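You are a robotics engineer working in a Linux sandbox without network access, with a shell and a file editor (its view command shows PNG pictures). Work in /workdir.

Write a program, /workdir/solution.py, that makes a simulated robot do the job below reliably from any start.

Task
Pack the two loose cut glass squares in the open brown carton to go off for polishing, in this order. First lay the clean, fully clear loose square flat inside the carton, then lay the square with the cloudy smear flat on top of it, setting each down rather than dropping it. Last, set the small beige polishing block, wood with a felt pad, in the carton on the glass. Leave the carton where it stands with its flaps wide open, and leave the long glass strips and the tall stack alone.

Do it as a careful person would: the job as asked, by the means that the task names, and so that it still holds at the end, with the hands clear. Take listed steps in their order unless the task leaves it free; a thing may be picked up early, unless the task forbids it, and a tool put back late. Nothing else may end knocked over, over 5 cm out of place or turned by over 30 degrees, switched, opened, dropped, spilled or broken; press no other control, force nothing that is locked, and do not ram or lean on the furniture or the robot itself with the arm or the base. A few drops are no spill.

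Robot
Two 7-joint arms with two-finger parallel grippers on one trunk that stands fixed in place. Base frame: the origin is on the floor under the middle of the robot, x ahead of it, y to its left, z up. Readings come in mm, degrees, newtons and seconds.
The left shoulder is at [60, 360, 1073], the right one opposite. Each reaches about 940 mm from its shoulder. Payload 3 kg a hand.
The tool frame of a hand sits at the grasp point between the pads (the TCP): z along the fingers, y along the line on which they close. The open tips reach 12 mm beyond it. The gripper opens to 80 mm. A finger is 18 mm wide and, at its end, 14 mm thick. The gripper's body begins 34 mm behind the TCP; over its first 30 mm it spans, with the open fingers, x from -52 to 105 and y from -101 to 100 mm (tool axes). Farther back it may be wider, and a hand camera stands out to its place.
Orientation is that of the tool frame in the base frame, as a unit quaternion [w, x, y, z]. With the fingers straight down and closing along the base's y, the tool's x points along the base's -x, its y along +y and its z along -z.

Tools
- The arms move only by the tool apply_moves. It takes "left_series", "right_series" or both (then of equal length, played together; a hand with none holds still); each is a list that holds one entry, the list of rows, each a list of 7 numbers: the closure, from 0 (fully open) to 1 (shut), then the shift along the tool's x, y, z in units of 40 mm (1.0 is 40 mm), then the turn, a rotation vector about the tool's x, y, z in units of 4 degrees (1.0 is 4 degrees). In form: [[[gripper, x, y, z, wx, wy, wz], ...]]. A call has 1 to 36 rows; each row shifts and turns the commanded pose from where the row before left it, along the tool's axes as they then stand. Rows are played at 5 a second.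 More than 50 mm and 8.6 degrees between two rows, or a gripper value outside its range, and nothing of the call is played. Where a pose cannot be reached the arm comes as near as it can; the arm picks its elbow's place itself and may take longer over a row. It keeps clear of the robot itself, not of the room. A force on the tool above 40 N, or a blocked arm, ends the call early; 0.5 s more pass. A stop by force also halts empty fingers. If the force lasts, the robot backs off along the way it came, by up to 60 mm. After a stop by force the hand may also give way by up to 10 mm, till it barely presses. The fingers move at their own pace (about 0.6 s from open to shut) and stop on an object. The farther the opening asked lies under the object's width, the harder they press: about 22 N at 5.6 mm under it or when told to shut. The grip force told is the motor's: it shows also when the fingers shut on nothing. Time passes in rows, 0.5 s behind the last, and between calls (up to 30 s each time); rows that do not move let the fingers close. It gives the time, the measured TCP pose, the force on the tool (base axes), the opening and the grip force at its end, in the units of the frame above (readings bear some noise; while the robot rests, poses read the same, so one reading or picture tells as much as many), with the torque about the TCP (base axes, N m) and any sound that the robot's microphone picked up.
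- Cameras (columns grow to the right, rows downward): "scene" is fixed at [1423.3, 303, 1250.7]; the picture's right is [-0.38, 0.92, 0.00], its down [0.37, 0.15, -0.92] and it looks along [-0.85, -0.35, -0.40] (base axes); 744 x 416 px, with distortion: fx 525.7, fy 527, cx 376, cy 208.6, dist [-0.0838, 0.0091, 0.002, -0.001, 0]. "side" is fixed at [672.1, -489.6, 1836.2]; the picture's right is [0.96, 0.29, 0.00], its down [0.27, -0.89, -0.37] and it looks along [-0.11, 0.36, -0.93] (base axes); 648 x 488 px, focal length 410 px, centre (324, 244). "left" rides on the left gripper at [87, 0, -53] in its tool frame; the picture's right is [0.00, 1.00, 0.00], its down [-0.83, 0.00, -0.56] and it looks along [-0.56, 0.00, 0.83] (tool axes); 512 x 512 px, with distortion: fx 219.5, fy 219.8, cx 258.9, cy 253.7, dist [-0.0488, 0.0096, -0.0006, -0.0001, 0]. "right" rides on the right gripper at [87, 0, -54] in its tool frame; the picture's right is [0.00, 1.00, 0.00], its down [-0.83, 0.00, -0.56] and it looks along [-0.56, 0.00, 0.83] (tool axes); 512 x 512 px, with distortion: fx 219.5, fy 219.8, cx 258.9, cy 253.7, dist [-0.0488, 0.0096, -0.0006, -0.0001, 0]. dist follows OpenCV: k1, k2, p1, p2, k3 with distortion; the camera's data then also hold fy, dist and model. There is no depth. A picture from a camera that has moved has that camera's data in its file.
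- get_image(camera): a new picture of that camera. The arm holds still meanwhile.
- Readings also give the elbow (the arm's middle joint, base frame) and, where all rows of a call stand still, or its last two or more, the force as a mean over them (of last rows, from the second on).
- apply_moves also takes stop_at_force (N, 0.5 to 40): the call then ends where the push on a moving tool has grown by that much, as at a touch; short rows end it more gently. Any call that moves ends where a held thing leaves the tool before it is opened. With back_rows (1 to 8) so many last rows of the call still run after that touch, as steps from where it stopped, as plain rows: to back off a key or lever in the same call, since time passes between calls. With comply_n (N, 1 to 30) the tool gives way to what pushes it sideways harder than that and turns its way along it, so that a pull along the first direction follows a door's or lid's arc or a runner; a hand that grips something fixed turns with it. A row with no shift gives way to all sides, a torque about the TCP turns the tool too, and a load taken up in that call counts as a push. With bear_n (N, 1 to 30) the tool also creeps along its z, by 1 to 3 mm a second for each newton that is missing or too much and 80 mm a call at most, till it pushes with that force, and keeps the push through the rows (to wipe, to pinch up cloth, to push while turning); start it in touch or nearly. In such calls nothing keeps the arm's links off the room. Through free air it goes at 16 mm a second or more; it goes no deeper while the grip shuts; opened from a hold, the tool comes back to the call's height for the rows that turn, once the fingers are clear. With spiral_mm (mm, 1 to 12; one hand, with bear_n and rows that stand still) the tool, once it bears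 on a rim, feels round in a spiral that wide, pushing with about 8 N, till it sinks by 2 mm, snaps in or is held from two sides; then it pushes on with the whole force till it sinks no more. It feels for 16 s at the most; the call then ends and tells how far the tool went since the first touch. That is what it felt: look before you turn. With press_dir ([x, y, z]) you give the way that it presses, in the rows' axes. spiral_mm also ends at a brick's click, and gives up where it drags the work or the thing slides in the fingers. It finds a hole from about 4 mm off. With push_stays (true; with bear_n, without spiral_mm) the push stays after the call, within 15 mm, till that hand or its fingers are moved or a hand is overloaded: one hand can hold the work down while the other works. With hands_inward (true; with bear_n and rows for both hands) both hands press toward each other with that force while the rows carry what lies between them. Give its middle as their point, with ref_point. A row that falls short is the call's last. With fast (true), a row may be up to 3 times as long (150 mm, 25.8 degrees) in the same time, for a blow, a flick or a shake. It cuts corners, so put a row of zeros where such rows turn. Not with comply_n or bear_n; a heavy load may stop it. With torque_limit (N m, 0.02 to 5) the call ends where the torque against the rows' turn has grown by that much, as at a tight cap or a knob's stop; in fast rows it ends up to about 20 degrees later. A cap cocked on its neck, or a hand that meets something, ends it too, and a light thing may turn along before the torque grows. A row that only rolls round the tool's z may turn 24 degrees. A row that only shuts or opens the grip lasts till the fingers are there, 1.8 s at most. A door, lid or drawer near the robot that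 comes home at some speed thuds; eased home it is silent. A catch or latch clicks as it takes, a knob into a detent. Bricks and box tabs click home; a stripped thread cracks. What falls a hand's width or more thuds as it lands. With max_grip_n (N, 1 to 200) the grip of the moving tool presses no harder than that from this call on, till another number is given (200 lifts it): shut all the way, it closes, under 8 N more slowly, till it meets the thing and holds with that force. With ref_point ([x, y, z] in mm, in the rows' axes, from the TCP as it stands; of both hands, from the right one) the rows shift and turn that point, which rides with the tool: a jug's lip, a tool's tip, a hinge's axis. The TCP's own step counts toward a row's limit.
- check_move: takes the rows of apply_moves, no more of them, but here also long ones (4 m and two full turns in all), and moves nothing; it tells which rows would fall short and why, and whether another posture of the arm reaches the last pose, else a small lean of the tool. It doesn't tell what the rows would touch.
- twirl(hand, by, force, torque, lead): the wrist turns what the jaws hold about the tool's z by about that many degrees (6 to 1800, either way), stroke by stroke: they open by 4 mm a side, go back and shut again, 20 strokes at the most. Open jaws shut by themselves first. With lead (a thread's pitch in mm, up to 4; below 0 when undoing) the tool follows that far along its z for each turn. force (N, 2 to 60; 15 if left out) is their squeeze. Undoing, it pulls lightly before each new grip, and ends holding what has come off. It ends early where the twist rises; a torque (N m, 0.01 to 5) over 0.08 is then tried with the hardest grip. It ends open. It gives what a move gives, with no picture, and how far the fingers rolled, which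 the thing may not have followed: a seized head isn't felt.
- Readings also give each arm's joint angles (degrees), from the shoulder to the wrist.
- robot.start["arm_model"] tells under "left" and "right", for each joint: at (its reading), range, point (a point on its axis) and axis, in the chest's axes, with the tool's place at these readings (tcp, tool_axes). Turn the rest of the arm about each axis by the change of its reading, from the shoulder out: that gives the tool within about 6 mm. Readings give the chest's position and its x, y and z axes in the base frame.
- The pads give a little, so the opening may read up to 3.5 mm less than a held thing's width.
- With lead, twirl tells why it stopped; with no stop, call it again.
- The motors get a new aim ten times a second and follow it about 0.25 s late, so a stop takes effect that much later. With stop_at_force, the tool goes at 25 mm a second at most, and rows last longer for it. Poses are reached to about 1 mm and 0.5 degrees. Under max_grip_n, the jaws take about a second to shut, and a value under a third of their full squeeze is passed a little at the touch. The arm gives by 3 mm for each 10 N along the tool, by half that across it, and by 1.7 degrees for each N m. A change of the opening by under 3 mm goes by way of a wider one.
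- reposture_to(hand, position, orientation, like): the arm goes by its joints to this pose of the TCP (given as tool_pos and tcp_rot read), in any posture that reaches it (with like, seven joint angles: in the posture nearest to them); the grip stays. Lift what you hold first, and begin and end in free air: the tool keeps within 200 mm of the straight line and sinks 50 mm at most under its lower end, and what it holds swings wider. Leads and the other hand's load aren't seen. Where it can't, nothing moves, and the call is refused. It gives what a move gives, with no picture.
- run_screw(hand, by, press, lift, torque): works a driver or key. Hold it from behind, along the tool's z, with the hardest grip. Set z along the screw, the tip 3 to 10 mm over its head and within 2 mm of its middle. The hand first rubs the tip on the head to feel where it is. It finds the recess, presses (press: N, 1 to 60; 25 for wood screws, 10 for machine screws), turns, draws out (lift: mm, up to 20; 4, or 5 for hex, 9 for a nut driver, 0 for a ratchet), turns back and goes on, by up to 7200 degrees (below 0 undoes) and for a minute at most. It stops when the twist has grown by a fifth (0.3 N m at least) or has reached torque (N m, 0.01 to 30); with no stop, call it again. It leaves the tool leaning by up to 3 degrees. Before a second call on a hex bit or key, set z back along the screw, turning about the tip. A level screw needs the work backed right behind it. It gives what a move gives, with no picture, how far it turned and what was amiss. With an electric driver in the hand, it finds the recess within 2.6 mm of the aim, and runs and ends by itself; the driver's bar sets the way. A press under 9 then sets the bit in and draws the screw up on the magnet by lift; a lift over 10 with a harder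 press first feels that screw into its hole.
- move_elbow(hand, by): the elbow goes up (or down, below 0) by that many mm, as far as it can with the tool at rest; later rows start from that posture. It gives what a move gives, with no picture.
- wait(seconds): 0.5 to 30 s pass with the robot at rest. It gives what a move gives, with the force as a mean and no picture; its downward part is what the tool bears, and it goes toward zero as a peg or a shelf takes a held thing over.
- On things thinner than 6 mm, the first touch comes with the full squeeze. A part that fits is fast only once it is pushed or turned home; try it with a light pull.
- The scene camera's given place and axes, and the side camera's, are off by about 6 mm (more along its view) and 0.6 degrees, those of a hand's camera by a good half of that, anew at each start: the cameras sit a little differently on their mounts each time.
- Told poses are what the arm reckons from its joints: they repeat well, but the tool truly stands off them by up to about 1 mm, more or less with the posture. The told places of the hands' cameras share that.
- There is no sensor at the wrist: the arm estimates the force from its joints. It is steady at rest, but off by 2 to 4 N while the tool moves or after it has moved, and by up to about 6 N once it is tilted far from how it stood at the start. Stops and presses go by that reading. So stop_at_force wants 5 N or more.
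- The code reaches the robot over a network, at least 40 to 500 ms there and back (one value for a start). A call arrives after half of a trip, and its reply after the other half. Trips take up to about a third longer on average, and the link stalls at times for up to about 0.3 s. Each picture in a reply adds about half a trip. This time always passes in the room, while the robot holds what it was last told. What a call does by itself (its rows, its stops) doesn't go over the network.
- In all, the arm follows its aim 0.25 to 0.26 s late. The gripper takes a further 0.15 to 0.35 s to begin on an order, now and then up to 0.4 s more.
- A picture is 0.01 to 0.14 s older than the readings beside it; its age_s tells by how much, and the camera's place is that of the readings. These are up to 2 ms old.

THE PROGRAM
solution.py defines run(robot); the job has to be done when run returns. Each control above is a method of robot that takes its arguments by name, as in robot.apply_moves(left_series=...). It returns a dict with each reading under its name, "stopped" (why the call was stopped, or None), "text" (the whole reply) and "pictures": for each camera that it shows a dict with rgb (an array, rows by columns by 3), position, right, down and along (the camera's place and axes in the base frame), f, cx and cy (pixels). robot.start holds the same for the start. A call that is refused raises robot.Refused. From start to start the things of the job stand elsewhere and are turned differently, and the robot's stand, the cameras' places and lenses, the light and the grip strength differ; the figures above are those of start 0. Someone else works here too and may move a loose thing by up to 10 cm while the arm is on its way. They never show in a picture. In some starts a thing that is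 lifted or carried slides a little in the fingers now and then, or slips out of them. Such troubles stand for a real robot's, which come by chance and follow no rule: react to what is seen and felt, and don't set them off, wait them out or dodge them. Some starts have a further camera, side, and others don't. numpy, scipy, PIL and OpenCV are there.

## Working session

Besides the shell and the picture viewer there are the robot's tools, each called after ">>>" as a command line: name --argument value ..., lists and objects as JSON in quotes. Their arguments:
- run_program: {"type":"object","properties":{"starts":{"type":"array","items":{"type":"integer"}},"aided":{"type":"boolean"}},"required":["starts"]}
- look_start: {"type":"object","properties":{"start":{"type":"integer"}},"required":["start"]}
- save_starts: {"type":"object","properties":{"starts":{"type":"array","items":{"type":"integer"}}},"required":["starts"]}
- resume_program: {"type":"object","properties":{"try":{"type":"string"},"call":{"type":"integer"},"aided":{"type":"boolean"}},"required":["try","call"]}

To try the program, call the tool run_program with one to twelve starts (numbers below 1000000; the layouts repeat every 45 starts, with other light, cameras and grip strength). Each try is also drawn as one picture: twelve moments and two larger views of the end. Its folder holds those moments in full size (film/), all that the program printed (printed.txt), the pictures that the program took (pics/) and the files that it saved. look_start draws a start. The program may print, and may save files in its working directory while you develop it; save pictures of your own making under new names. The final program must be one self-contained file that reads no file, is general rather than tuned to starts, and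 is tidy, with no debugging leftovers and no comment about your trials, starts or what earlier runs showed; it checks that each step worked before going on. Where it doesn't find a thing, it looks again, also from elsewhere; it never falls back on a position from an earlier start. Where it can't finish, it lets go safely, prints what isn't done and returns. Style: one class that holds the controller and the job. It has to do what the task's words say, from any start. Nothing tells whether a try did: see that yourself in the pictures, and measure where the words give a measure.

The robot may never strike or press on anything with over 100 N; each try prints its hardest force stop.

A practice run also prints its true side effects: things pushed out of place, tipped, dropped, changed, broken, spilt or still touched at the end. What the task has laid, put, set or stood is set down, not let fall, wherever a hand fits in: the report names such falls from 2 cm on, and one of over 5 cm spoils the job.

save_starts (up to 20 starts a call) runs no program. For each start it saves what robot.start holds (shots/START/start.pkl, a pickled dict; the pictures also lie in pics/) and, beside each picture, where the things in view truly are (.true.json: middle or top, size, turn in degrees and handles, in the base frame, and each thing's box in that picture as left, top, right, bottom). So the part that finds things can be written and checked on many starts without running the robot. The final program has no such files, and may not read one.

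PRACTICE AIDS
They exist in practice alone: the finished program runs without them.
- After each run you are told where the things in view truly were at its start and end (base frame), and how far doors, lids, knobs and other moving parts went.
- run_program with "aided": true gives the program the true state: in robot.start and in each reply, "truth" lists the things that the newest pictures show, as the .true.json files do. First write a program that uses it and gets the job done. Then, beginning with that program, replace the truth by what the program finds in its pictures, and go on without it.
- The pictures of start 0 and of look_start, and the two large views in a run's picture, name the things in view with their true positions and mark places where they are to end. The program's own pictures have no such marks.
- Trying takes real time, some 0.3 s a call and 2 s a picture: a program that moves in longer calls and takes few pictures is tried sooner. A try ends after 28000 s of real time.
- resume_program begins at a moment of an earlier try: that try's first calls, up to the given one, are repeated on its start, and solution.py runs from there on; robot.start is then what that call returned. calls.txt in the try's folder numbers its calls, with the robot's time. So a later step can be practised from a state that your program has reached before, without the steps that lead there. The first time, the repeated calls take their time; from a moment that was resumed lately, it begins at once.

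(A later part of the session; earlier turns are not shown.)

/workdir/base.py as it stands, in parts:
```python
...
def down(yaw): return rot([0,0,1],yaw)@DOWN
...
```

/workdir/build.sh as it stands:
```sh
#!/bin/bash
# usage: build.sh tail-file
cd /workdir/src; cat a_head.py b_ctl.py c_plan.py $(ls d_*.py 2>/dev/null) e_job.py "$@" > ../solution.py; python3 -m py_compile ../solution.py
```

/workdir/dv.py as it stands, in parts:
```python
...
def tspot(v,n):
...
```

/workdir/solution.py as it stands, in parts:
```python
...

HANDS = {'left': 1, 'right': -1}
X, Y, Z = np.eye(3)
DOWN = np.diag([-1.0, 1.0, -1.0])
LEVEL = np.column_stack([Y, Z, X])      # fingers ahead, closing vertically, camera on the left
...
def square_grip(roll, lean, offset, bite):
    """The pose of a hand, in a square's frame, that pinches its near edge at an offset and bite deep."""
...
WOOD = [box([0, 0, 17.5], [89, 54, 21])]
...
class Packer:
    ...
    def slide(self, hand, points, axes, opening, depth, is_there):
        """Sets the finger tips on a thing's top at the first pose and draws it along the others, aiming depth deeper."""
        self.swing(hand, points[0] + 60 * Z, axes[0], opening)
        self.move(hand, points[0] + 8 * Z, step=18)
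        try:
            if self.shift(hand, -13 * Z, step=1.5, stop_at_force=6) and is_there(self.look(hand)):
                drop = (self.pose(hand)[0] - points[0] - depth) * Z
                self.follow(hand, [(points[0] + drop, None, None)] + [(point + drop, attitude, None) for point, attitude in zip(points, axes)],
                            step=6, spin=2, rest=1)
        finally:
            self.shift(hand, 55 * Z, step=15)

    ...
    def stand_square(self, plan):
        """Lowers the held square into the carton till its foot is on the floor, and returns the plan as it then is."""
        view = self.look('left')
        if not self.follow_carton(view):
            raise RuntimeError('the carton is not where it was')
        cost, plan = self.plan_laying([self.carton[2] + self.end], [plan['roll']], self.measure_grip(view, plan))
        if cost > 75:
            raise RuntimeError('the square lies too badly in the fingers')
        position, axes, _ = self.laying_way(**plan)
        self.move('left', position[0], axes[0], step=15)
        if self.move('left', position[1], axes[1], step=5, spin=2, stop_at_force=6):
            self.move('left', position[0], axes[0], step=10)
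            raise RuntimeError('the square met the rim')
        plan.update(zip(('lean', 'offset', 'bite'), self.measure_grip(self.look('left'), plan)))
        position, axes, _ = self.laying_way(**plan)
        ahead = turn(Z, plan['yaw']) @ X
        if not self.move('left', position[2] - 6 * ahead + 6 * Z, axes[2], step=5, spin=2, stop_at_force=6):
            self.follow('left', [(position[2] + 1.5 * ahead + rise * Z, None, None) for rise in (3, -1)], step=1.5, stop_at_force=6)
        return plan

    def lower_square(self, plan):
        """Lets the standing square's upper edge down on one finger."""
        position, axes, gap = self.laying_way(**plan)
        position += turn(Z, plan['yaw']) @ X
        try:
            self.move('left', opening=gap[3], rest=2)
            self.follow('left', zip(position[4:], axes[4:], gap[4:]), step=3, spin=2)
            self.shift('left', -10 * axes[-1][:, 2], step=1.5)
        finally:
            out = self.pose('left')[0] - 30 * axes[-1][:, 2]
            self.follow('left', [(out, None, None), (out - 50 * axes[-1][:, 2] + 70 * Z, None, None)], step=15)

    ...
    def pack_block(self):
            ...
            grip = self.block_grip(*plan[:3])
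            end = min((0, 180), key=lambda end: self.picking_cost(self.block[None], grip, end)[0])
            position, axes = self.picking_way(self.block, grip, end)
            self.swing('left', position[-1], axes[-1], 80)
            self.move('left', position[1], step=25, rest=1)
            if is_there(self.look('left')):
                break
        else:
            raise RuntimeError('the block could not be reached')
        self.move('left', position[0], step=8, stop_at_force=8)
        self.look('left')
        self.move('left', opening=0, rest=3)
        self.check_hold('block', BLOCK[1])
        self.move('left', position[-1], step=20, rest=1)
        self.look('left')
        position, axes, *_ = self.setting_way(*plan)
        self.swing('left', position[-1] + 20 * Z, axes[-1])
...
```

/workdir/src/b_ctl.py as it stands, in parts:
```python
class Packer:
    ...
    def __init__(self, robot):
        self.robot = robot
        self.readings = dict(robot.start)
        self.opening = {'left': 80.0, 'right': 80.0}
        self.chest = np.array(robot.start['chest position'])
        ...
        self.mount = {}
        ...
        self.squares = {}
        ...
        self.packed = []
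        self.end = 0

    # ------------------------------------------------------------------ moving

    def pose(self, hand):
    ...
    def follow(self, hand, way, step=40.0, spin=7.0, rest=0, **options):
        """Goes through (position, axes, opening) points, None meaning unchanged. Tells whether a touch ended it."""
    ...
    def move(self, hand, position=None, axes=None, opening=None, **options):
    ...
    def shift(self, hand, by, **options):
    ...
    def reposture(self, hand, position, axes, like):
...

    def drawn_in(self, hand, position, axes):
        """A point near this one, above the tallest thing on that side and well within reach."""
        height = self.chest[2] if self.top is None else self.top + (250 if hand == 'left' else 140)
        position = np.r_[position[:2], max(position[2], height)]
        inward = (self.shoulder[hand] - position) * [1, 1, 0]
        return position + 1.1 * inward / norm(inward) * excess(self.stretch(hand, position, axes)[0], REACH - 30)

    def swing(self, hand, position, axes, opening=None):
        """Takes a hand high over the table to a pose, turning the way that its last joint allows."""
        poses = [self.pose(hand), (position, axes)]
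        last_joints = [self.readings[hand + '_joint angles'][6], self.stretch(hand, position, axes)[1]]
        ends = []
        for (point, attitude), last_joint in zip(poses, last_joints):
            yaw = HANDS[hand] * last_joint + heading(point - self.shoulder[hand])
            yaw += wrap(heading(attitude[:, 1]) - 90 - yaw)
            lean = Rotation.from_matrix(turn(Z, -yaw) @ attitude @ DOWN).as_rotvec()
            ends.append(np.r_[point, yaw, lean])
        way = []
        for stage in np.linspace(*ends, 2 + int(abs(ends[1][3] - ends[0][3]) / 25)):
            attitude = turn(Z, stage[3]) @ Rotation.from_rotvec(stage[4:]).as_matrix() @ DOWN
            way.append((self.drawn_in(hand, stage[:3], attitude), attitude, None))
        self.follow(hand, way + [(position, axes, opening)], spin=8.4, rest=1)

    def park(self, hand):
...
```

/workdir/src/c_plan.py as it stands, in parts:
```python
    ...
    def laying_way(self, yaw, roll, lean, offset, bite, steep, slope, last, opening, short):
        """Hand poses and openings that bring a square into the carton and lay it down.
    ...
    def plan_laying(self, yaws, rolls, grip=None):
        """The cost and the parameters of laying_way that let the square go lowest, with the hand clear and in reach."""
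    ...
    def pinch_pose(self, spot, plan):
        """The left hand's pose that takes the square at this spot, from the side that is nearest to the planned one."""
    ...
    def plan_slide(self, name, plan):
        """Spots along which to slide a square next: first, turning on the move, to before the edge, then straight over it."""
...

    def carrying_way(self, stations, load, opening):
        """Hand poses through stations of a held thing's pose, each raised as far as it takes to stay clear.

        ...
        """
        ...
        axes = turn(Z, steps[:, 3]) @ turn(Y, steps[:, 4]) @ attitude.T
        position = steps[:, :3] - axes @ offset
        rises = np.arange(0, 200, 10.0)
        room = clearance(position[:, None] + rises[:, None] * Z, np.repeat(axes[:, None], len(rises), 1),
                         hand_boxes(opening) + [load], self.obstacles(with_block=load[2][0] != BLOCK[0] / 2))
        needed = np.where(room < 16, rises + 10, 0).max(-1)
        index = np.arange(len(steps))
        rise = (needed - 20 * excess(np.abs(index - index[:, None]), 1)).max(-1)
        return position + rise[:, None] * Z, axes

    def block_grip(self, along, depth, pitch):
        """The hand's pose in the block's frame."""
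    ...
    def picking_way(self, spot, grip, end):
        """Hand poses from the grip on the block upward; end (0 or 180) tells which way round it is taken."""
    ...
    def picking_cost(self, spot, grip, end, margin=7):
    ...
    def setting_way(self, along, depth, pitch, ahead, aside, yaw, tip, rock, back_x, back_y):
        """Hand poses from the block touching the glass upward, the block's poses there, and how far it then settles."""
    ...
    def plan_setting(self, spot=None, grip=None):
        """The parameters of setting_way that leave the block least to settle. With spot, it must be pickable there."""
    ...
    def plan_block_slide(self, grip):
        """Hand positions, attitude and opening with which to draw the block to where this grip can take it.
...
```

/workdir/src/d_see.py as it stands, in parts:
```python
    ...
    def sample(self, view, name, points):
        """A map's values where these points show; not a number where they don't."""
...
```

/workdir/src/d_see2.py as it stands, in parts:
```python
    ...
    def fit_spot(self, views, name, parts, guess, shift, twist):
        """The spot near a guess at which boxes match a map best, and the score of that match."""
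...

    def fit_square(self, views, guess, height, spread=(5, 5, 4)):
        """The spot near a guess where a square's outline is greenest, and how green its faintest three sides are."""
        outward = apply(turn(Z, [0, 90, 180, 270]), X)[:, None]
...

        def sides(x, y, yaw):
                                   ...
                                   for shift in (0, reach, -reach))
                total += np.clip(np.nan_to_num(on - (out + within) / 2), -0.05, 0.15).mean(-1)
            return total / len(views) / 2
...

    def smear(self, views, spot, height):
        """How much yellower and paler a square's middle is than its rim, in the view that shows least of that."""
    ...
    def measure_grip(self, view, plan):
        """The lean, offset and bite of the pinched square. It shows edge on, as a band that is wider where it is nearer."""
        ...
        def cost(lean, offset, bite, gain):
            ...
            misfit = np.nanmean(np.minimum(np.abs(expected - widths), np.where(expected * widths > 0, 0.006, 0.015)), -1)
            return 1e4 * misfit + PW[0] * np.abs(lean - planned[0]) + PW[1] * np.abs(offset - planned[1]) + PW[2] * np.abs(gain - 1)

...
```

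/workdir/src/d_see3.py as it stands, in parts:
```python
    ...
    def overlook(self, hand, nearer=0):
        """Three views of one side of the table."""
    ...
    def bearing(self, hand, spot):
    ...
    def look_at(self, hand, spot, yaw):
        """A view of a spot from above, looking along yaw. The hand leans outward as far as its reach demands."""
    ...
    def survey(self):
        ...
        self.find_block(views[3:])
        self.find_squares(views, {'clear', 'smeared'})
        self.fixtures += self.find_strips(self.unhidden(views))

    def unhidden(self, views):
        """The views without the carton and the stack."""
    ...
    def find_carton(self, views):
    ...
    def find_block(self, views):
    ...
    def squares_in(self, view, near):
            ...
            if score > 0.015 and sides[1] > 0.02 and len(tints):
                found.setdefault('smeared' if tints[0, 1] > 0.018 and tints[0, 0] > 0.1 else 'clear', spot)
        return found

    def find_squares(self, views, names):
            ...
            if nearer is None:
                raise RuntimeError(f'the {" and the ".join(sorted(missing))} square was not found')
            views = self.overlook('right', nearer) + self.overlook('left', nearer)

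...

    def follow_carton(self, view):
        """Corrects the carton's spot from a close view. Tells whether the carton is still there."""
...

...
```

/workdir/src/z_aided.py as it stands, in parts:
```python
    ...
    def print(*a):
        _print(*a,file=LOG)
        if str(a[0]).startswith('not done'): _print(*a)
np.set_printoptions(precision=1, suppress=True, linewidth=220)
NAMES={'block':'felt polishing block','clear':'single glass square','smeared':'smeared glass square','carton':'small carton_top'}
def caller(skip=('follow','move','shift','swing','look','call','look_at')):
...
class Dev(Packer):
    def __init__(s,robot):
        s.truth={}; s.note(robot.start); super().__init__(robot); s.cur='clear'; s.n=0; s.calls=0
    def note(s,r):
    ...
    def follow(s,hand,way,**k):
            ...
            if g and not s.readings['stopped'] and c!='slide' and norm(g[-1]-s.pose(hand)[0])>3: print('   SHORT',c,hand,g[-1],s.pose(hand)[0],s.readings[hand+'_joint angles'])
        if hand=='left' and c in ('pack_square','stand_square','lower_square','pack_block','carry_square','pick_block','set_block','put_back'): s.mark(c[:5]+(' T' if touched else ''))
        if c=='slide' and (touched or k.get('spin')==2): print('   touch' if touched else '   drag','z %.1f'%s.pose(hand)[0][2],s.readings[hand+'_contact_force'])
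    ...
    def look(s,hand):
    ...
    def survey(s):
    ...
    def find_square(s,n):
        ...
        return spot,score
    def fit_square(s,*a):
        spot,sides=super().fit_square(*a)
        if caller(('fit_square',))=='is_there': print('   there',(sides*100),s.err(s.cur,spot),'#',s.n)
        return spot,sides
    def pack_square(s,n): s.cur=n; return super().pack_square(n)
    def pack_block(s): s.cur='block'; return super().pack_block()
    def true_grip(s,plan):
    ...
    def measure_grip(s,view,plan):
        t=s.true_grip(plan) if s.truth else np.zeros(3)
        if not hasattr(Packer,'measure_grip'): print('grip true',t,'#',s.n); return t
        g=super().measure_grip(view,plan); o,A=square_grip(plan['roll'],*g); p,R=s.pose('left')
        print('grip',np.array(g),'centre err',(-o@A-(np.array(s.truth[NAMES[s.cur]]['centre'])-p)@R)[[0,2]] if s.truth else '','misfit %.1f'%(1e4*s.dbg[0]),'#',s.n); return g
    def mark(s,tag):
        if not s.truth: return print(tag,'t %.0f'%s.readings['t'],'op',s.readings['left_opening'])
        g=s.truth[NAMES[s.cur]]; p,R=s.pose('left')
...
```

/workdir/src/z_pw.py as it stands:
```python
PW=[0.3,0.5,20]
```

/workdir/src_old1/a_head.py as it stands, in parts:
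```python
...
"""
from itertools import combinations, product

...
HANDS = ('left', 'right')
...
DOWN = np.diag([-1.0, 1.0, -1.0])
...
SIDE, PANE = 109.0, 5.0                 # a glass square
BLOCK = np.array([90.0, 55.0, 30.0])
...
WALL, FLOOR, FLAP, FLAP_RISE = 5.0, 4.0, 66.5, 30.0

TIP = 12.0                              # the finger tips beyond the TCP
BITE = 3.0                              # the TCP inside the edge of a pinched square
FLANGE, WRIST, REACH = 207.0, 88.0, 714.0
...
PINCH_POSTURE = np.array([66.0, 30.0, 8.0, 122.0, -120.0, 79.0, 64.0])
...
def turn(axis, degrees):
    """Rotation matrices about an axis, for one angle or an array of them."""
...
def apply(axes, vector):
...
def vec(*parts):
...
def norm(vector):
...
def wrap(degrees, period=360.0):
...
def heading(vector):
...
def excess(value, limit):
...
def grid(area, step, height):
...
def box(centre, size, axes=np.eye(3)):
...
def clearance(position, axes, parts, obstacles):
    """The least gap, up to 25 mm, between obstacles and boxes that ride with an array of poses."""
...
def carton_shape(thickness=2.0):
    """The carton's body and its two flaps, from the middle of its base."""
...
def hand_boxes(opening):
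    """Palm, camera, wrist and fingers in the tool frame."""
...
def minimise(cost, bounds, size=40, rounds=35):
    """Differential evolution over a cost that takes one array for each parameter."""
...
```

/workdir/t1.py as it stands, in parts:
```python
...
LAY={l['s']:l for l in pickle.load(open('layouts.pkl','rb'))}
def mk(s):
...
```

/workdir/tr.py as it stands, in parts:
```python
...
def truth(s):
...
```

View /workdir/v/a.png

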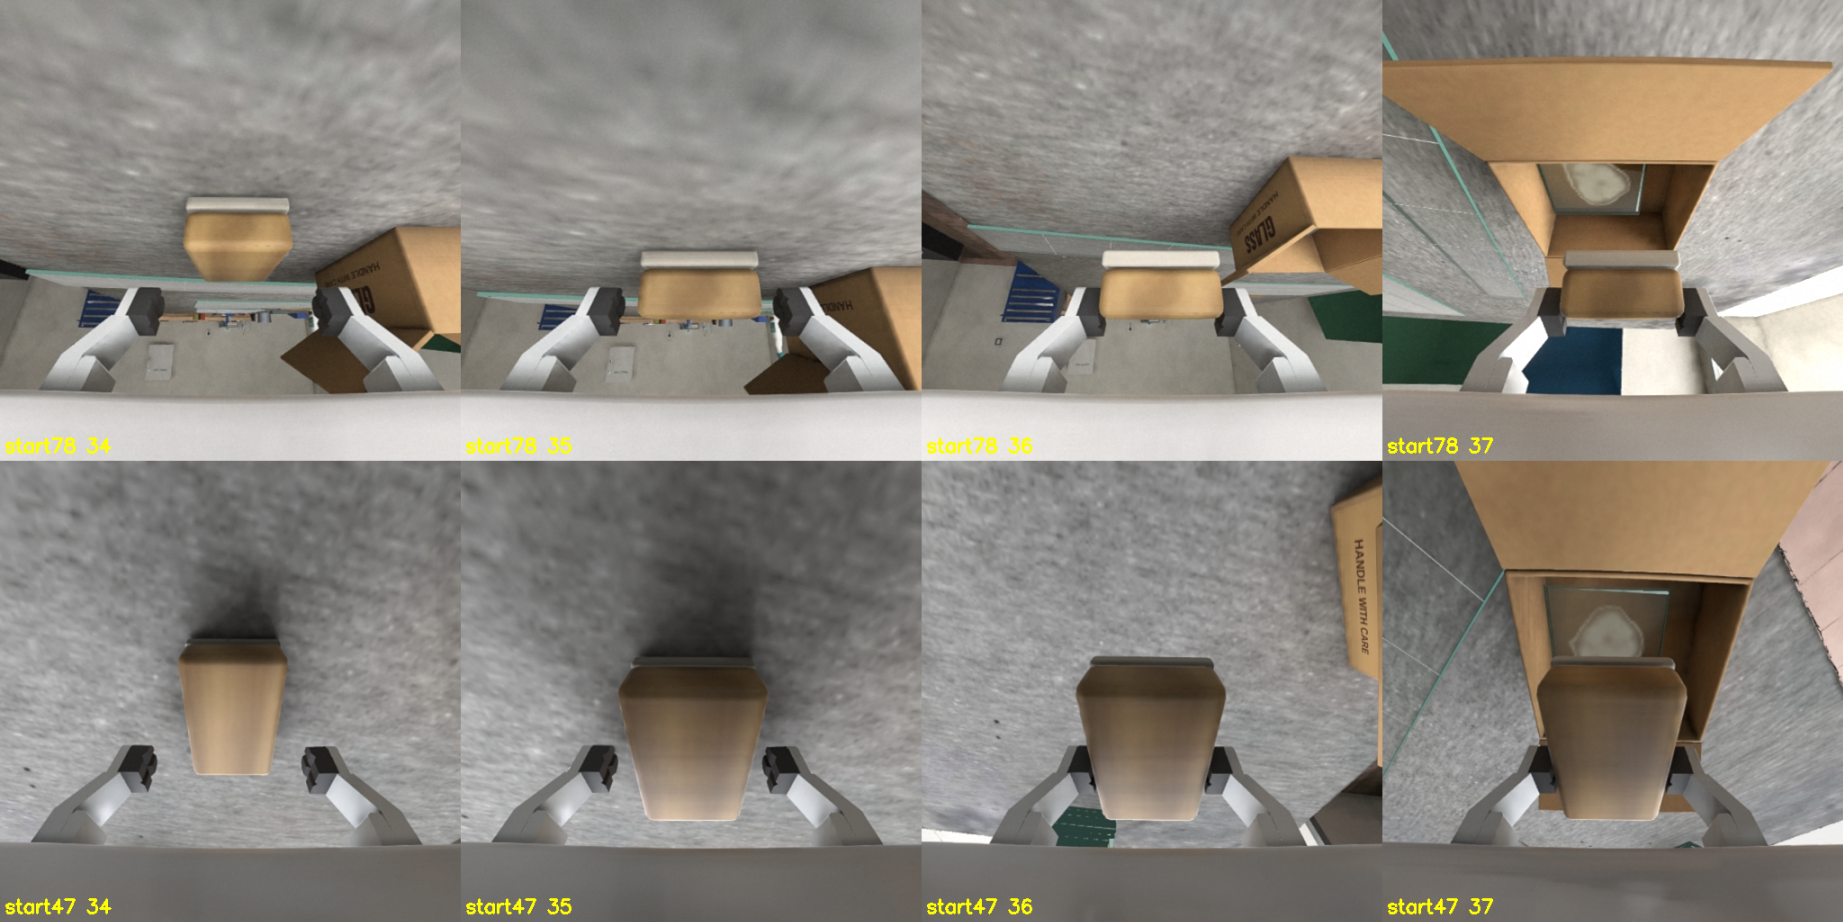

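```bash
cd /workdir; cp -r src src_old2; python3 - <<'E'
def sub(f,a,b):
    s=open(f).read(); assert s.count(a)==1,(f,a,s.count(a)); open(f,'w').write(s.replace(a,b))
sub('src/a_head.py','from itertools import','from contextlib import suppress\nfrom itertools import')
sub('src/a_head.py',"HANDS = {'left': 1, 'right': -1}\n","HANDS = {'left': 1, 'right': -1}\nORDER = ('clear square', 'smeared square', 'block')\n")
sub('src/a_head.py',"TIP = 12.0 ","SPREAD = 46.0                           # the opening of fingers that slide a square\nTIP = 12.0 ")
# control
sub('src/b_ctl.py','''    def drawn_in(self, hand, position, axes):
        """A point near this one, above the tallest thing on that side and well within reach."""
        height = self.chest[2] if self.top is None else self.top + (250 if hand == 'left' else 140)
        position = np.r_[position[:2], max(position[2], height)]
        inward = (self.shoulder[hand] - position) * [1, 1, 0]
        return position + 1.1 * inward / norm(inward) * excess(self.stretch(hand, position, axes)[0], REACH - 30)
''','''    def drawn_in(self, hand, position, axes, slack):
        """Positions near these that are within reach, with some slack."""
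        inward = (self.shoulder[hand] - position) * [1, 1, 0]
        return position + inward * (1.1 * excess(self.stretch(hand, position, axes)[0], REACH - slack) / norm(inward))[..., None]

    def wound_yaw(self, hand, position, axes, last_joint=None):
        """A hand's yaw, counted on past a half turn as its last joint winds up."""
        last_joint = self.stretch(hand, position, axes)[1] if last_joint is None else last_joint
        yaw = HANDS[hand] * last_joint + heading(position - self.shoulder[hand])
        return yaw + wrap(heading(axes[:, 1]) - 90 - yaw)
''')
sub('src/b_ctl.py','''        poses = [self.pose(hand), (position, axes)]
        last_joints = [self.readings[hand + '_joint angles'][6], self.stretch(hand, position, axes)[1]]
        ends = []
        for (point, attitude), last_joint in zip(poses, last_joints):
            yaw = HANDS[hand] * last_joint + heading(point - self.shoulder[hand])
            yaw += wrap(heading(attitude[:, 1]) - 90 - yaw)
            lean = Rotation.from_matrix(turn(Z, -yaw) @ attitude @ DOWN).as_rotvec()
            ends.append(np.r_[point, yaw, lean])
        way = []
''','''        height = self.chest[2] if self.top is None else self.top + (250 if hand == 'left' else 140)
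        ends, way = [], []
        for point, attitude, last_joint in (*self.pose(hand), self.readings[hand + '_joint angles'][6]), (position, axes, None):
            yaw = self.wound_yaw(hand, point, attitude, last_joint)
            lean = Rotation.from_matrix(turn(Z, -yaw) @ attitude @ DOWN).as_rotvec()
            ends.append(np.r_[point[:2], max(point[2], height), yaw, lean])
''')
sub('src/b_ctl.py',"self.drawn_in(hand, stage[:3], attitude)","self.drawn_in(hand, stage[:3], attitude, 30)")
sub('src/b_ctl.py',"        self.end = 0\n","        self.end = 0\n        self.way_back = []\n")
# planning
sub('src/c_plan.py','''        position = steps[:, :3] - axes @ offset
        rises = np.arange(0, 200, 10.0)
        room = clearance(position[:, None] + rises[:, None] * Z, np.repeat(axes[:, None], len(rises), 1),
                         hand_boxes(opening) + [load], self.obstacles(with_block=load[2][0] != BLOCK[0] / 2))
        needed = np.where(room < 16, rises + 10, 0).max(-1)
        index = np.arange(len(steps))
        rise = (needed - 20 * excess(np.abs(index - index[:, None]), 1)).max(-1)
        return position + rise[:, None] * Z, axes
''','''        index, rises = np.arange(len(steps)), np.arange(20)
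        choices = np.repeat(axes[:, None], len(rises), 1)
        positions = self.drawn_in('left', (steps[:, :3] - axes @ offset)[:, None] + 10 * rises[:, None] * Z, choices, 4)
        room = clearance(positions, choices, hand_boxes(opening) + [load], self.obstacles(with_block=opening == PANE))
        needed = np.where(room < 18, np.minimum(rises + 1, rises[-1]), 0).max(-1)
        rise = (needed - 2 * excess(np.abs(index - index[:, None]), 1)).max(-1).astype(int)
        return [(*pose, None) for pose in zip(positions[index, rise], axes)]

    def square_carry(self, plan):
        """Hand poses that take the pinched square from the table's edge to above the carton."""
        position, axes = self.pose('left')
        offset, attitude = square_grip(plan['roll'], plan['lean'], plan['offset'], plan['bite'])
        load = box(-offset @ attitude, [SIDE + 20, SIDE + 10, PANE], attitude.T)
        goal, goal_axes, _ = self.laying_way(**plan)
        yaw = self.stretch('left', goal[0], goal_axes[0])[1] + 90 + plan['roll'] + heading(goal[0] - self.shoulder['left'])
        yaw += wrap(plan['yaw'] - yaw)
        pitch = plan['steep'] - 12
        end = np.r_[goal[0] + goal_axes[0] @ load[0], yaw, pitch]
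        lifted = np.r_[position + axes @ load[0] + 22 * Z, heading(axes @ attitude[0]), 0]
        tipped = lifted + [25, 0, 25, 0, 22]
        middle = np.r_[tipped[0] + 30, -60, self.top + 75, (2 * lifted[3] + yaw) / 3 if plan['roll'] else lifted[3], pitch]
        return [(position + rise * Z, axes, None) for rise in (0, 22)] + self.carrying_way([lifted, tipped, middle, end], load, PANE)

    def block_carry(self, plan, lift):
        """Hand poses that take the gripped block up a lift of hand poses, and on to above the carton."""
        offset, attitude = self.block_grip(*plan[:3])
        load = box(-offset @ attitude, BLOCK + 6, attitude.T)
        goal, goal_axes, *_ = self.setting_way(*plan)
        stations = [np.r_[position + axes @ load[0], self.wound_yaw('left', position, axes), tip]
                    for position, axes, tip in ((lift[0][-1], lift[1][-1], 0), (goal[-1], goal_axes[-1], plan[6]))]
        return ([(*pose, None) for pose in zip(*lift)] + self.carrying_way(stations, load, BLOCK[1])
                + [(goal[-1], goal_axes[-1], None)])
''')
sub('src/c_plan.py','''    def carrying_way(self''','''    def plan_touch(self, way):
        """Hand poses in which both finger tips draw a square along a way, if it can be across the line between them."""
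        attitudes = turn(Z, way[:, 2] - way[-1, 2])
        steps = np.diff(way, axis=0) * [1, 1, 0] + 1e-6
        obstacles = self.obstacles()

        def poses(yaw, pitch, ahead):
            axes = attitudes @ (turn(Z, yaw) @ turn(Y, pitch) @ DOWN)[..., None, :, :]
            touch = vec(way[:, 0], way[:, 1], self.top + PANE) + apply(attitudes, vec(ahead, 0, 0)[..., None, :])
            return touch - apply(axes, vec(-9 * np.tanh(40 * axes[..., 2, 0]), 0, TIP)), axes

        def cost(yaw, pitch, ahead):
            position, axes = poses(yaw, pitch, ahead)
            lengthwise = ((steps * axes[:, 1:, :, 1]).sum(-1) ** 2 / norm(steps)).sum(-1) / norm(steps).sum()
            nearest_tip = position[..., 0] - np.abs(axes[..., 0, 1]) * (SPREAD / 2 + 7)
            stretch, last_joint = self.stretch('right', position, axes)
            return (30 * lengthwise + 0.03 * np.abs(yaw) + 0.5 * np.abs(pitch) + 0.2 * (10 - ahead)
                    + 3 * excess(stretch.max(-1), REACH - 8) + excess(np.abs(last_joint + 45).max(-1), 140)
                    + 3 * excess(self.edge + 12, nearest_tip.min(-1))
                    + 3 * excess(12, clearance(position, axes, hand_boxes(SPREAD)[:7], obstacles).min(-1)))
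        return poses(*minimise(cost, [(-130, 190), (-40, 40), (-25, 10)], 30, 30)[1])

    def carrying_way(self''')
# seeing
sub('src/d_see2.py','''    def fit_square(self, views, guess, height, spread=(5, 5, 4)):
        """The spot near a guess where a square's outline is greenest, and how green its faintest three sides are."""''',
'''    def fit_square(self, views, guess, height, spread=(5, 5, 4), on_card=False):
        """The spot near a guess at which a square's outline shows best, and how well its sides show, the faintest first.

        On the table the outline is a green line; on card it is a step to a paler brown.
        """''')
sub('src/d_see2.py',"np.nan_to_num(on - (out + within) / 2)","np.nan_to_num((on + within) / 2 - out if on_card else on - (out + within) / 2)")
sub('src/d_see2.py',"PW[0] * np.abs(lean - planned[0]) + PW[1] * np.abs(offset - planned[1]) + PW[2] * np.abs(gain - 1)","0.3 * np.abs(lean - planned[0]) + 0.5 * np.abs(offset - planned[1]) + 20 * np.abs(gain - 1)")
s=open('src/d_see3.py').read()
s=s.replace("{'clear', 'smeared'}","set(ORDER[:2])").replace("found.setdefault('smeared' if tints[0, 1] > 0.018 and tints[0, 0] > 0.1 else 'clear', spot)","found.setdefault(ORDER[1] if tints[0, 1] > 0.018 and tints[0, 0] > 0.1 else ORDER[0], spot)")
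s=s.replace("""f'the {" and the ".join(sorted(missing))} square was not found'""","""f'the {" and the ".join(sorted(missing))} could not be found'""")
s=s[:s.index('    def follow_carton')]+'''    def carton_in(self, view):
        """The carton's spot in a close view that may show a held square, or None if it isn't near where it was."""
        held = cv2.dilate((cv2.blur(view['green'], (3, 3)) > 0.4).astype(np.uint8), np.ones((7, 7)))
        view = dict(view, brown=np.where(held, np.float32('nan'), view['brown']))
        spot, score = self.fit_spot([view], 'brown', carton_shape(), self.carton, 15, 8)
        return spot if score > 0.08 and norm((spot - self.carton)[:2]) < 13 else None

    def look_into_carton(self, aside):
        for _ in range(2):
            far = norm(self.carton[:2] - self.shoulder['left'][:2]) > 790
            yaw = self.bearing('left', self.carton) - 170 if far else self.carton[2] + self.end
            view = self.look_at('left', self.carton, yaw + aside)
            spot = self.carton_in(view)
            if spot is not None:
                self.carton = spot
                return view
            self.find_carton(self.overlook('left'))
        raise RuntimeError('the carton was not found')

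    def shows_packed(self, view, name):
        """Whether a view into the carton shows a thing lying in it. Each square pales the brown floor, the block doesn't."""
        floor = self.top + FLOOR + PANE * min(1, ORDER.index(name))
        spot, sides = self.fit_square([view], self.carton, floor, (18, 10, 9), on_card=True)
        if name == 'block':
            points = np.r_[spot[:2], floor] + grid((-46, 46, -46, 46), 2, PANE) @ turn(Z, spot[2]).T
            brown = self.sample(view, 'yellow', points) - self.sample(view, 'teal', points)
            return np.mean(brown > 0.48) > 0.2
        return sides[1] > 0.025 and (name == ORDER[0] or (self.smear([view], spot, floor)[..., 2:] > 0.05).any())
'''
open('src/d_see3.py','w').write(s)
E
cat > src/e_job.py <<'E'

    # ------------------------------------------------------------------ the job

    def slide(self, hand, points, axes, opening, depth, is_there):
        """Sets the finger tips on a thing's top at the first pose and draws it along the others, aiming depth deeper."""
        self.swing(hand, points[0] + 60 * Z, axes[0], opening)
        self.move(hand, points[0] + 8 * Z, step=18)
        if self.shift(hand, -13 * Z, step=1.5, stop_at_force=6) and is_there(self.look(hand)):
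            drop = (self.pose(hand)[0] - points[0] - depth) * Z
            way = [(point + drop, attitude, None) for point, attitude in zip(points, axes)]
            self.follow(hand, way, step=6, spin=2, rest=1)
        self.shift(hand, 55 * Z, step=15)

    def bring_to_edge(self, name, plan):
        """Slides a square till it overhangs the table's edge as the planned pinch needs it."""
        def is_there(view):
            spot, sides = self.fit_square([view], way[0], self.top, (9, 9, 6))
            return sides[2] > 0.02 and norm((spot - way[0])[:2]) < 6

        for _ in range(7):
            self.find_square(name)
            way = self.plan_slide(name, plan)
            if way is None:
                return self.park('right')
            self.slide('right', *self.plan_touch(way), SPREAD, 6, is_there)
            self.squares[name] = way[-1]
        raise RuntimeError(f'the {name} could not be slid to the edge')

    def check_hold(self, name):
        if abs(self.readings['left_opening'] + 0.5 - (BLOCK[1] if name == 'block' else PANE)) > 2.5:
            raise RuntimeError(f'the {name} is not between the fingers')

    def pinch_square(self, name, plan):
        position, axes = self.pinch_pose(self.squares[name], plan)
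        before = position - 50 * axes[:, 2]
        self.reposture('left', before + 190 * Z, axes, PINCH_POSTURE - [0, 0, 0, 0, 0, 0, plan['roll']])
        self.move('left', before, axes, 30, step=30)
        if self.move('left', position, step=10, stop_at_force=8):
            raise RuntimeError(f'the fingers met something on their way to the {name}')
        self.move('left', opening=0, rest=3)
        self.check_hold(name)

    def regrip(self, name, plan, view):
        """The plan for a square as it now lies in the fingers."""
        self.check_hold(name)
        cost, plan = self.plan_laying([plan['yaw']], [plan['roll']], self.measure_grip(view, plan))
        if cost > 75:
            raise RuntimeError(f'the {name} lies badly in the fingers')
        return plan

    def stand_square(self, name, plan):
        """Lowers the held square into the carton till its foot is on the floor, and returns the plan as it then is."""
        view = self.look('left')
        if self.carton_in(view) is None:
            raise RuntimeError('the carton is not where it was')
        plan = self.regrip(name, plan, view)
        position, axes, _ = self.laying_way(**plan)
        self.way_back += [(position[i], axes[i], None) for i in range(3)]
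        self.move('left', position[0], axes[0], step=15)
        touched = self.move('left', position[1], axes[1], step=5, spin=2, stop_at_force=6)
        self.check_hold(name)
        if touched:
            raise RuntimeError(f'the {name} met the rim')
        plan.update(zip(('lean', 'offset', 'bite'), self.measure_grip(self.look('left'), plan)))
        position, axes, _ = self.laying_way(**plan)
        ahead = turn(Z, plan['yaw']) @ X
        if not self.move('left', position[2] - 6 * ahead + 6 * Z, axes[2], step=5, spin=2, stop_at_force=6):
            self.follow('left', [(position[2] + 1.5 * ahead + rise * Z, None, None) for rise in (3, -1)], step=1.5, stop_at_force=6)
        self.check_hold(name)
        if self.pose('left')[0][2] > position[2, 2] + 16:
            raise RuntimeError(f'the {name} did not get down to the floor of the carton')
        return plan

    def lower_square(self, plan):
        """Lets the standing square's upper edge down on one finger."""
        position, axes, gap = self.laying_way(**plan)
        position += turn(Z, plan['yaw']) @ X
        self.move('left', opening=gap[3], rest=2)
        self.way_back = []
        self.follow('left', zip(position[4:], axes[4:], gap[4:]), step=3, spin=2)
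        self.shift('left', -10 * axes[-1][:, 2], step=1.5)

    def pack_square(self, name):
        yaws = [self.carton[2] + self.end] if self.packed else [self.carton[2], self.carton[2] + 180]
        _, plan = self.plan_laying(yaws, (0, 180))
        self.end = plan['yaw'] - self.carton[2]
        self.park('left')
        self.bring_to_edge(name, plan)
        self.pinch_square(name, plan)
        self.way_back = way = self.square_carry(plan)
        self.follow('left', way[1:2], step=10)
        self.follow('left', way[2:6], rest=1)
        self.regrip(name, plan, self.look('left'))
        self.follow('left', way[6:], rest=1)
        self.lower_square(self.stand_square(name, plan))

    def reach_block(self):
        """Brings the open hand over the block, after drawing it out if it lies too tightly. Returns the plan and the lift."""
        def is_there(view):
            spot, score = self.fit_spot(self.unhidden([view]), 'brown', WOOD, self.block, 14, 10)
            return score > 0.1 and norm((spot - self.block)[:2]) < 10

        free_cost, free = self.plan_setting()
        for _ in range(5):
            self.find_block([self.look_at('left', self.block, heading(self.carton - self.block))])
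            cost, plan = self.plan_setting(self.block)
            if cost > free_cost + 5:
                points, axes, opening = self.plan_block_slide(self.block_grip(*free[:3]))
                self.slide('left', points, [axes] * len(points), opening, 4, is_there)
                self.block = self.block + (points[-1] - points[0])
                continue
            grip = self.block_grip(*plan[:3])
            end = min((0, 180), key=lambda end: self.picking_cost(self.block[None], grip, end)[0])
            position, axes = self.picking_way(self.block, grip, end)
            self.swing('left', position[-1], axes[-1], 80)
            self.move('left', position[1], step=25, rest=1)
            if is_there(self.look('left')):
                return plan, (position, axes)
            self.move('left', position[-1], step=25)
        raise RuntimeError('the block could not be reached')

    def pack_block(self):
        plan, lift = self.reach_block()
        if self.move('left', lift[0][0], step=8, stop_at_force=8):
            raise RuntimeError('the fingers met something on their way to the block')
        self.move('left', opening=0, rest=3)
        self.way_back = way = self.block_carry(plan, lift)
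        self.check_hold('block')
        self.follow('left', way[1:], step=25, rest=1)
        self.check_hold('block')
        position, axes, *_ = self.setting_way(*plan)
        if not self.follow('left', [(position[1], axes[1], None), (position[0] + 5 * Z, axes[0], None)], step=5, stop_at_force=6):
            self.move('left', position[0] - 2 * Z, axes[0], step=1.2, stop_at_force=6)
        self.check_hold('block')
        if self.pose('left')[0][2] > position[0, 2] + 20:
            raise RuntimeError('the block did not get down to the glass')
        self.move('left', opening=BLOCK[1] + 9, rest=3)
        self.way_back = []
        self.follow('left', [(position[1], None, None), (position[-1], None, None)], step=10)

    def put_back(self):
        """Takes what the left hand still holds back the way that it came, and sets it down."""
        way, self.way_back = self.way_back, []
        if way and self.readings['left_opening'] > 2:
            nearest = np.argmin([norm(position - self.pose('left')[0]) for position, _, _ in way])
            with suppress(RuntimeError):
                self.follow('left', way[nearest:0:-1], step=20)
            self.shift('left', (way[0][0] - self.pose('left')[0] - 1) * Z, step=2, stop_at_force=6)
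            self.move('left', opening=min(80, self.readings['left_opening'] + 22), rest=3)

    def withdraw(self):
        """Empties the hands and takes them back and up, clear of everything."""
        self.put_back()
        for hand in HANDS:
            position, axes = self.pose(hand)
            if position[2] < self.top + 130:
                self.follow(hand, [(position - 35 * axes[:, 2], None, None), (position - 80 * axes[:, 2] + 70 * Z, None, None)], step=15)

    def pack(self, name):
        """Packs one thing, and tries again till the carton is seen to hold it."""
        for _ in range(5):
            try:
                self.pack_block() if name == 'block' else self.pack_square(name)
            except RuntimeError as error:
                print(f'Trying again, as {error}.')
            self.withdraw()
            if any(self.shows_packed(self.look_into_carton(aside), name) for aside in (0, 40)):
                self.packed.append(name)
                self.squares.pop(name, None)
                return
        raise RuntimeError(f'the {name} could not be packed')

    def run(self):
        try:
            self.survey()
            self.look_into_carton(0)
            for name in ORDER:
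                self.pack(name)
        except RuntimeError as error:
            print(f'Stopped, as {error}. Not packed: {", ".join(ORDER[len(self.packed):])}.')
        for hand in HANDS:
            with suppress(RuntimeError):
                self.park(hand)
E
python3 - <<'E'
s=open('/workdir/src/z_aided.py').read()
s=s.replace("'clear':'single glass square','smeared':'smeared glass square'","'clear square':'single glass square','smeared square':'smeared glass square'").replace("s.cur='clear'","s.cur='clear square'")
s=s.replace("if str(a[0]).startswith('not done')","if str(a[0]).startswith(('Trying','Stopped'))")
s=s.replace("if caller(('fit_square',))=='is_there'","if caller(('fit_square',)) in('is_there','shows_packed')").replace("def fit_square(s,*a):\n        spot,sides=super().fit_square(*a)","def fit_square(s,*a,**k):\n        spot,sides=super().fit_square(*a,**k)")
s=s.replace("    def pack_square(s,n)","""    def shows_packed(s,v,n):
        r=super().shows_packed(v,n); print('PACKED',n,r,s.truth and [s.truth[NAMES[n]][k] for k in ('tilt','foot_top_z')]); return r
    def plan_touch(s,way):
        p,A=super().plan_touch(way); print('touch plan',way[0],way[-1],'yaw %.0f pitch %.0f'%(heading(A[-1][:,1])-90,np.degrees(np.arccos(-A[-1][2,2]))),'st %.0f'%s.stretch('right',p,A)[0].max()); return p,A
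    def pack_square(s,n)""")
s=s.replace("t=s.true_grip(plan) if s.truth else np.zeros(3)\n        if not hasattr(Packer,'measure_grip'): print('grip true',t,'#',s.n); return t\n        ","")
s=s.replace("'put_back')","'put_back','withdraw')")
open('/workdir/src/z_aided.py','w').write(s)
s=open('/workdir/dv.py').read()
s=s.replace("NAMES={","NAMES={'clear square':'single glass square','smeared square':'smeared glass square',")
open('/workdir/dv.py','w').write(s)
s=open('/workdir/t1.py').read()
s=s.replace("'clear'","'clear square'").replace("'smeared'","'smeared square'")
open('/workdir/t1.py','w').write(s)
E
./build.sh z_none.py
cat > q2.py <<'E'
from dv import *
for f in sorted(glob.glob('runs/01[79]_*/*_look_into_carton.pkl')):
    P,v=load(f); P.carton=P.carton_in(v); n=len(P.packed); h=P.top+FLOOR+PANE*max(n-1,0)
    spot,sides=P.fit_square([v],P.carton,h,(18,10,9),on_card=True)
    nm=['clear','clear','smeared'][n]
    try: d=spot-tspot(v,nm); d[2]=wrap(d[2],90)
    except KeyError: d=np.zeros(3)
    print(f[5:23],n,(sides*100).round(1),d.round(1) if n else '',P.smear([v],spot,h).round(2),[int(P.shows_packed(v,x)) for x in ORDER])
E
python3 q2.py
cat > q3.py <<'E'
from t1 import *
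for s in LAY:
    P=mk(s); pl=dict(lean=0,offset=0,bite=14,roll=0); out=[]; t=time.time()
    for n in ORDER[:2]:
        if s%3==0: P.squares[n]=P.squares[n]+[100,0,0]
        for k in range(4):
            w=P.plan_slide(n,pl)
            if w is None: break
            p,A=P.plan_touch(w); st=np.diff(w[:,:2],axis=0); c=np.abs((st*A[1:,:2,1]).sum(-1))/(norm(st)+1e-6)
            out+=['| y%.0f p%.0f st%.0f c%.2f'%(wrap(heading(A[-1][:,1])-90),np.degrees(np.arccos(-A[-1][2,2])),P.stretch('right',p,A)[0].max(),c.max())]
            P.squares[n]=w[-1]
        del P.squares[n]
    print(s,*out,'%.1fs'%(time.time()-t))
E
python3 q3.py
```

```text
017_start45/09_loo 0 [-0.4  2.   2.6  5. ]  [[0.24 0.   0.  ]] [0, 0, 1]
017_start47/09_loo 0 [-0.8  0.2  1.9  5.1]  [[ 0.39 -0.01  0.01]] [0, 0, 1]
017_start47/20_loo 1 [ 1.1  5.4 15.  15. ] [-0.7  1.4 -0.2] [[ 0.18  0.03 -0.03]] [1, 0, 1]
017_start47/21_loo 1 [ 1.6  7.5 14.8 15. ] [-0.5  1.9 -0. ] [[ 0.19  0.03 -0.04]] [1, 0, 1]
017_start47/22_loo 1 [-1.4  8.7 13.  15. ] [-1.6  1.6 -0. ] [[ 0.18  0.04 -0.03]] [1, 0, 1]
017_start47/31_loo 2 [ 5.1  6.  15.  15. ] [1.6 3.6 0.4] [[ 0.61 -0.08  0.11]] [1, 1, 0]
017_start47/32_loo 2 [ 5.3  6.2 13.1 15. ] [ 2.1  4.1 -0.4] [[ 0.59 -0.07  0.11]] [1, 1, 0]
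017_start47/38_loo 2 [-4.8  5.4 13.2 15. ] [-1.2  3.8  0. ] [[ 0.64  0.15 -0.15]] [1, 0, 1]
017_start47/39_loo 2 [-4.9  5.8 14.6 15. ] [-0.7  3.9 -0.1] [[ 0.61  0.17 -0.15]] [1, 0, 1]
017_start71/09_loo 0 [-0.2  0.2  2.6  5.3]  [[ 0.26  0.01 -0.01]] [0, 0, 1]
019_start45/09_loo 0 [-0.4  0.8  1.5  2.7]  [[ 0.2   0.   -0.02]] [0, 0, 1]
019_start45/20_loo 1 [ 6.9  7.4 12.3 14.6] [-0.   0.8 -0.3] [[ 0.14  0.04 -0.05]] [1, 0, 1]
019_start45/21_loo 1 [ 6.7  8.2 11.9 14.3] [ 0.7 -0.4 -0.2] [[ 0.15  0.05 -0.04]] [1, 0, 1]
019_start45/22_loo 1 [ 7.1  7.4 11.7 14.5] [ 0.3  0.4 -0.3] [[ 0.14  0.03 -0.04]] [1, 0, 1]
019_start59/09_loo 0 [-0.3  0.7  1.3  2.5]  [[ 0.17  0.   -0.03]] [0, 0, 1]
019_start59/18_loo 1 [ 8.7  9.9 11.1 14.2] [-0.8  0.   0.7] [[ 0.12  0.04 -0.06]] [1, 0, 1]
019_start59/19_loo 1 [ 9.6 10.8 11.2 14.3] [-1.4 -0.6  0.5] [[ 0.12  0.04 -0.06]] [1, 0, 1]
019_start59/20_loo 1 [ 9.  10.2 10.8 14.2] [ 0.2 -0.2  0.5] [[ 0.1   0.04 -0.06]] [1, 0, 1]
019_start66/09_loo 0 [-0.9 -0.2  1.1  4.7]  [[ 0.27  0.   -0.  ]] [0, 0, 1]
019_start71/09_loo 0 [-0.2  1.   1.6  2.5]  [[ 0.29 -0.01  0.  ]] [0, 0, 1]
019_start71/18_loo 1 [ 2.4  7.6 12.9 13. ] [-2.5 -1.7  0.6] [[ 0.15  0.03 -0.04]] [1, 0, 1]
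019_start71/19_loo 1 [ 4.8  7.9 12.2 12.5] [-1.4 -2.   0.6] [[ 0.12  0.03 -0.04]] [1, 0, 1]
019_start71/20_loo 1 [ 3.4  7.4 11.8 12.9] [-1.8 -2.   0.4] [[ 0.16  0.03 -0.03]] [1, 0, 1]
019_start77/09_loo 0 [0.2 0.8 1.4 2.8]  [[ 0.15  0.04 -0.05]] [0, 0, 1]
019_start78/09_loo 0 [-0.5  0.9  1.7  2.1]  [[ 0.26  0.01 -0.01]] [0, 0, 1]
019_start78/18_loo 1 [-3.4  6.5  6.7  8.7] [-0.9  4.3  0.4] [[ 0.15  0.03 -0.04]] [1, 0, 1]
019_start78/19_loo 1 [-3.7  6.8  8.1  8.2] [-1.5  4.6 -0. ] [[ 0.13  0.03 -0.04]] [1, 0, 1]
019_start78/20_loo 1 [-3.7  6.8  6.9  8.5] [-1.3  5.1  0.7] [[ 0.13  0.04 -0.04]] [1, 0, 1]
019_start78/29_loo 2 [-2.1  8.   9.8 13.5] [-1.4  4.1 -0.1] [[ 0.57 -0.09  0.13]] [1, 1, 0]
019_start78/30_loo 2 [-4.9 10.  10.5 12.3] [-1.6  4.2  0.3] [[ 0.57 -0.11  0.13]] [1, 1, 0]
019_start78/38_loo 2 [ 2.3  3.4  4.1 11.3] [-3.8 24.4 -2.9] [[ 0.6   0.1  -0.04]] [1, 0, 1]
019_start78/39_loo 2 [-4.2  4.5 13.5 13.7] [-0.3  4.2 -1.4] [[ 0.57  0.1  -0.09]] [1, 0, 1]
0 | y-12 p0 st584 c0.22 | y0 p0 st468 c0.00 | y-78 p0 st540 c0.35 | y0 p0 st452 c0.00 0.5s
1 | y29 p0 st694 c0.21 | y0 p0 st520 c0.00 | y-0 p0 st540 c0.00 0.3s
2 | y26 p0 st691 c0.21 | y0 p0 st472 c0.00 | y-34 p0 st534 c0.06 | y0 p0 st452 c0.00 0.5s
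3 | y-25 p0 st701 c0.39 | y0 p0 st468 c0.00 | y-56 p0 st565 c0.22 | y0 p0 st452 c0.00 0.5s
4 | y-0 p0 st506 c0.00 | y-72 p0 st467 c0.27 | y0 p0 st452 c0.00 0.3s
5 | y-20 p0 st565 c0.29 | y0 p0 st421 c0.00 | y88 p0 st424 c0.13 | y0 p0 st403 c0.00 0.5s
6 | y41 p0 st542 c0.35 | y0 p0 st421 c0.00 | y-37 p0 st519 c0.12 | y0 p0 st403 c0.00 0.5s
7 | y-0 p0 st525 c0.00 | y91 p0 st560 c0.55 | y0 p0 st501 c0.00 0.3s
8 | y-0 p0 st497 c0.00 | y-59 p0 st447 c0.32 | y0 p0 st403 c0.00 0.3s
9 | y-52 p0 st480 c0.31 | y0 p0 st421 c0.00 | y-54 p0 st548 c0.37 | y0 p0 st403 c0.00 0.5s
10 | y-27 p0 st440 c0.47 | y0 p0 st421 c0.00 | y-71 p0 st492 c0.29 | y0 p0 st403 c0.00 0.5s
11 | y15 p0 st668 c0.20 | y0 p0 st468 c0.00 | y-69 p0 st495 c0.22 | y0 p0 st452 c0.00 0.5s
12 | y-25 p0 st603 c0.09 | y0 p0 st511 c0.00 | y-52 p0 st644 c0.25 | y0 p0 st501 c0.00 0.5s
13 | y-46 p0 st495 c1.00 | y0 p0 st468 c0.00 | y-82 p0 st468 c0.08 | y0 p0 st452 c0.00 0.4s
14 | y15 p0 st630 c0.13 | y0 p0 st468 c0.00 | y-70 p0 st538 c0.40 | y0 p0 st452 c0.00 0.5s
15 | y23 p0 st642 c0.08 | y0 p0 st468 c0.00 | y-49 p0 st545 c0.28 | y0 p0 st452 c0.00 0.5s
16 | y6 p0 st589 c0.16 | y0 p0 st421 c0.00 | y-71 p0 st406 c0.55 | y0 p0 st403 c0.00 0.5s
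17 | y-10 p0 st609 c0.25 | y0 p0 st468 c0.00 | y-69 p0 st527 c0.11 | y0 p0 st452 c0.00 0.5s
18 | y9 p0 st677 c0.11 | y0 p0 st493 c0.00 | y-9 p0 st604 c0.45 | y0 p0 st464 c0.00 0.5s
19 | y-78 p0 st412 c0.09 | y0 p0 st403 c0.00 | y-75 p0 st452 c0.57 | y0 p0 st403 c0.00 0.4s
20 | y-4 p0 st566 c0.17 | y0 p0 st516 c0.00 | y-64 p0 st609 c0.07 | y0 p0 st501 c0.00 0.5s
21 | y13 p0 st580 c0.97 | y0 p0 st468 c0.00 | y-57 p0 st642 c0.47 | y0 p0 st452 c0.00 0.5s
22 | y24 p0 st693 c0.19 | y0 p0 st516 c0.00 | y90 p0 st501 c0.44 | y0 p0 st501 c0.00 0.5s
23 | y-21 p0 st533 c0.30 | y0 p0 st516 c0.00 | y-60 p0 st518 c0.36 | y0 p0 st501 c0.00 0.5s
24 | y-10 p0 st604 c0.10 | y0 p0 st468 c0.00 | y-66 p0 st615 c0.42 | y0 p0 st452 c0.00 0.5s
25 | y43 p0 st411 c0.84 | y0 p0 st411 c0.00 | y87 p0 st478 c0.26 | y0 p0 st403 c0.00 0.4s
26 | y-4 p0 st675 c0.34 | y0 p0 st468 c0.00 | y88 p0 st452 c0.11 | y0 p0 st452 c0.00 0.5s
27 | y-20 p0 st589 c0.18 | y0 p0 st468 c0.00 | y-63 p0 st659 c0.46 | y0 p0 st452 c0.00 0.5s
28 | y28 p0 st530 c0.24 | y0 p0 st468 c0.00 | y-61 p0 st528 c0.31 | y0 p0 st452 c0.00 0.5s
29 | y19 p0 st631 c0.28 | y0 p0 st421 c0.00 | y101 p0 st415 c0.37 | y0 p0 st403 c0.00 0.5s
30 | y8 p0 st601 c0.38 | y0 p0 st468 c0.00 | y-49 p0 st582 c0.57 | y0 p0 st452 c0.00 0.5s
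31 | y37 p0 st501 c0.21 | y0 p0 st426 c0.00 | y-78 p0 st422 c0.08 | y0 p0 st403 c0.00 0.5s
32 | y26 p0 st559 c0.34 | y0 p0 st421 c0.00 | y-62 p0 st447 c0.06 | y0 p0 st403 c0.00 0.5s
33 | y-14 p11 st706 c0.34 | y0 p0 st468 c0.00 | y-43 p0 st561 c0.14 | y0 p0 st452 c0.00 0.5s
34 | y1 p0 st580 c0.94 | y0 p0 st516 c0.00 | y-43 p0 st581 c0.09 | y0 p0 st501 c0.00 0.5s
```

```bash
cd /workdir; sed -i 's/sides\[1\] > 0.025 and (name/sides[1] > 0.035 and (name/' src/d_see3.py; ./build.sh z_aided.py
```

```text
(no output)
```

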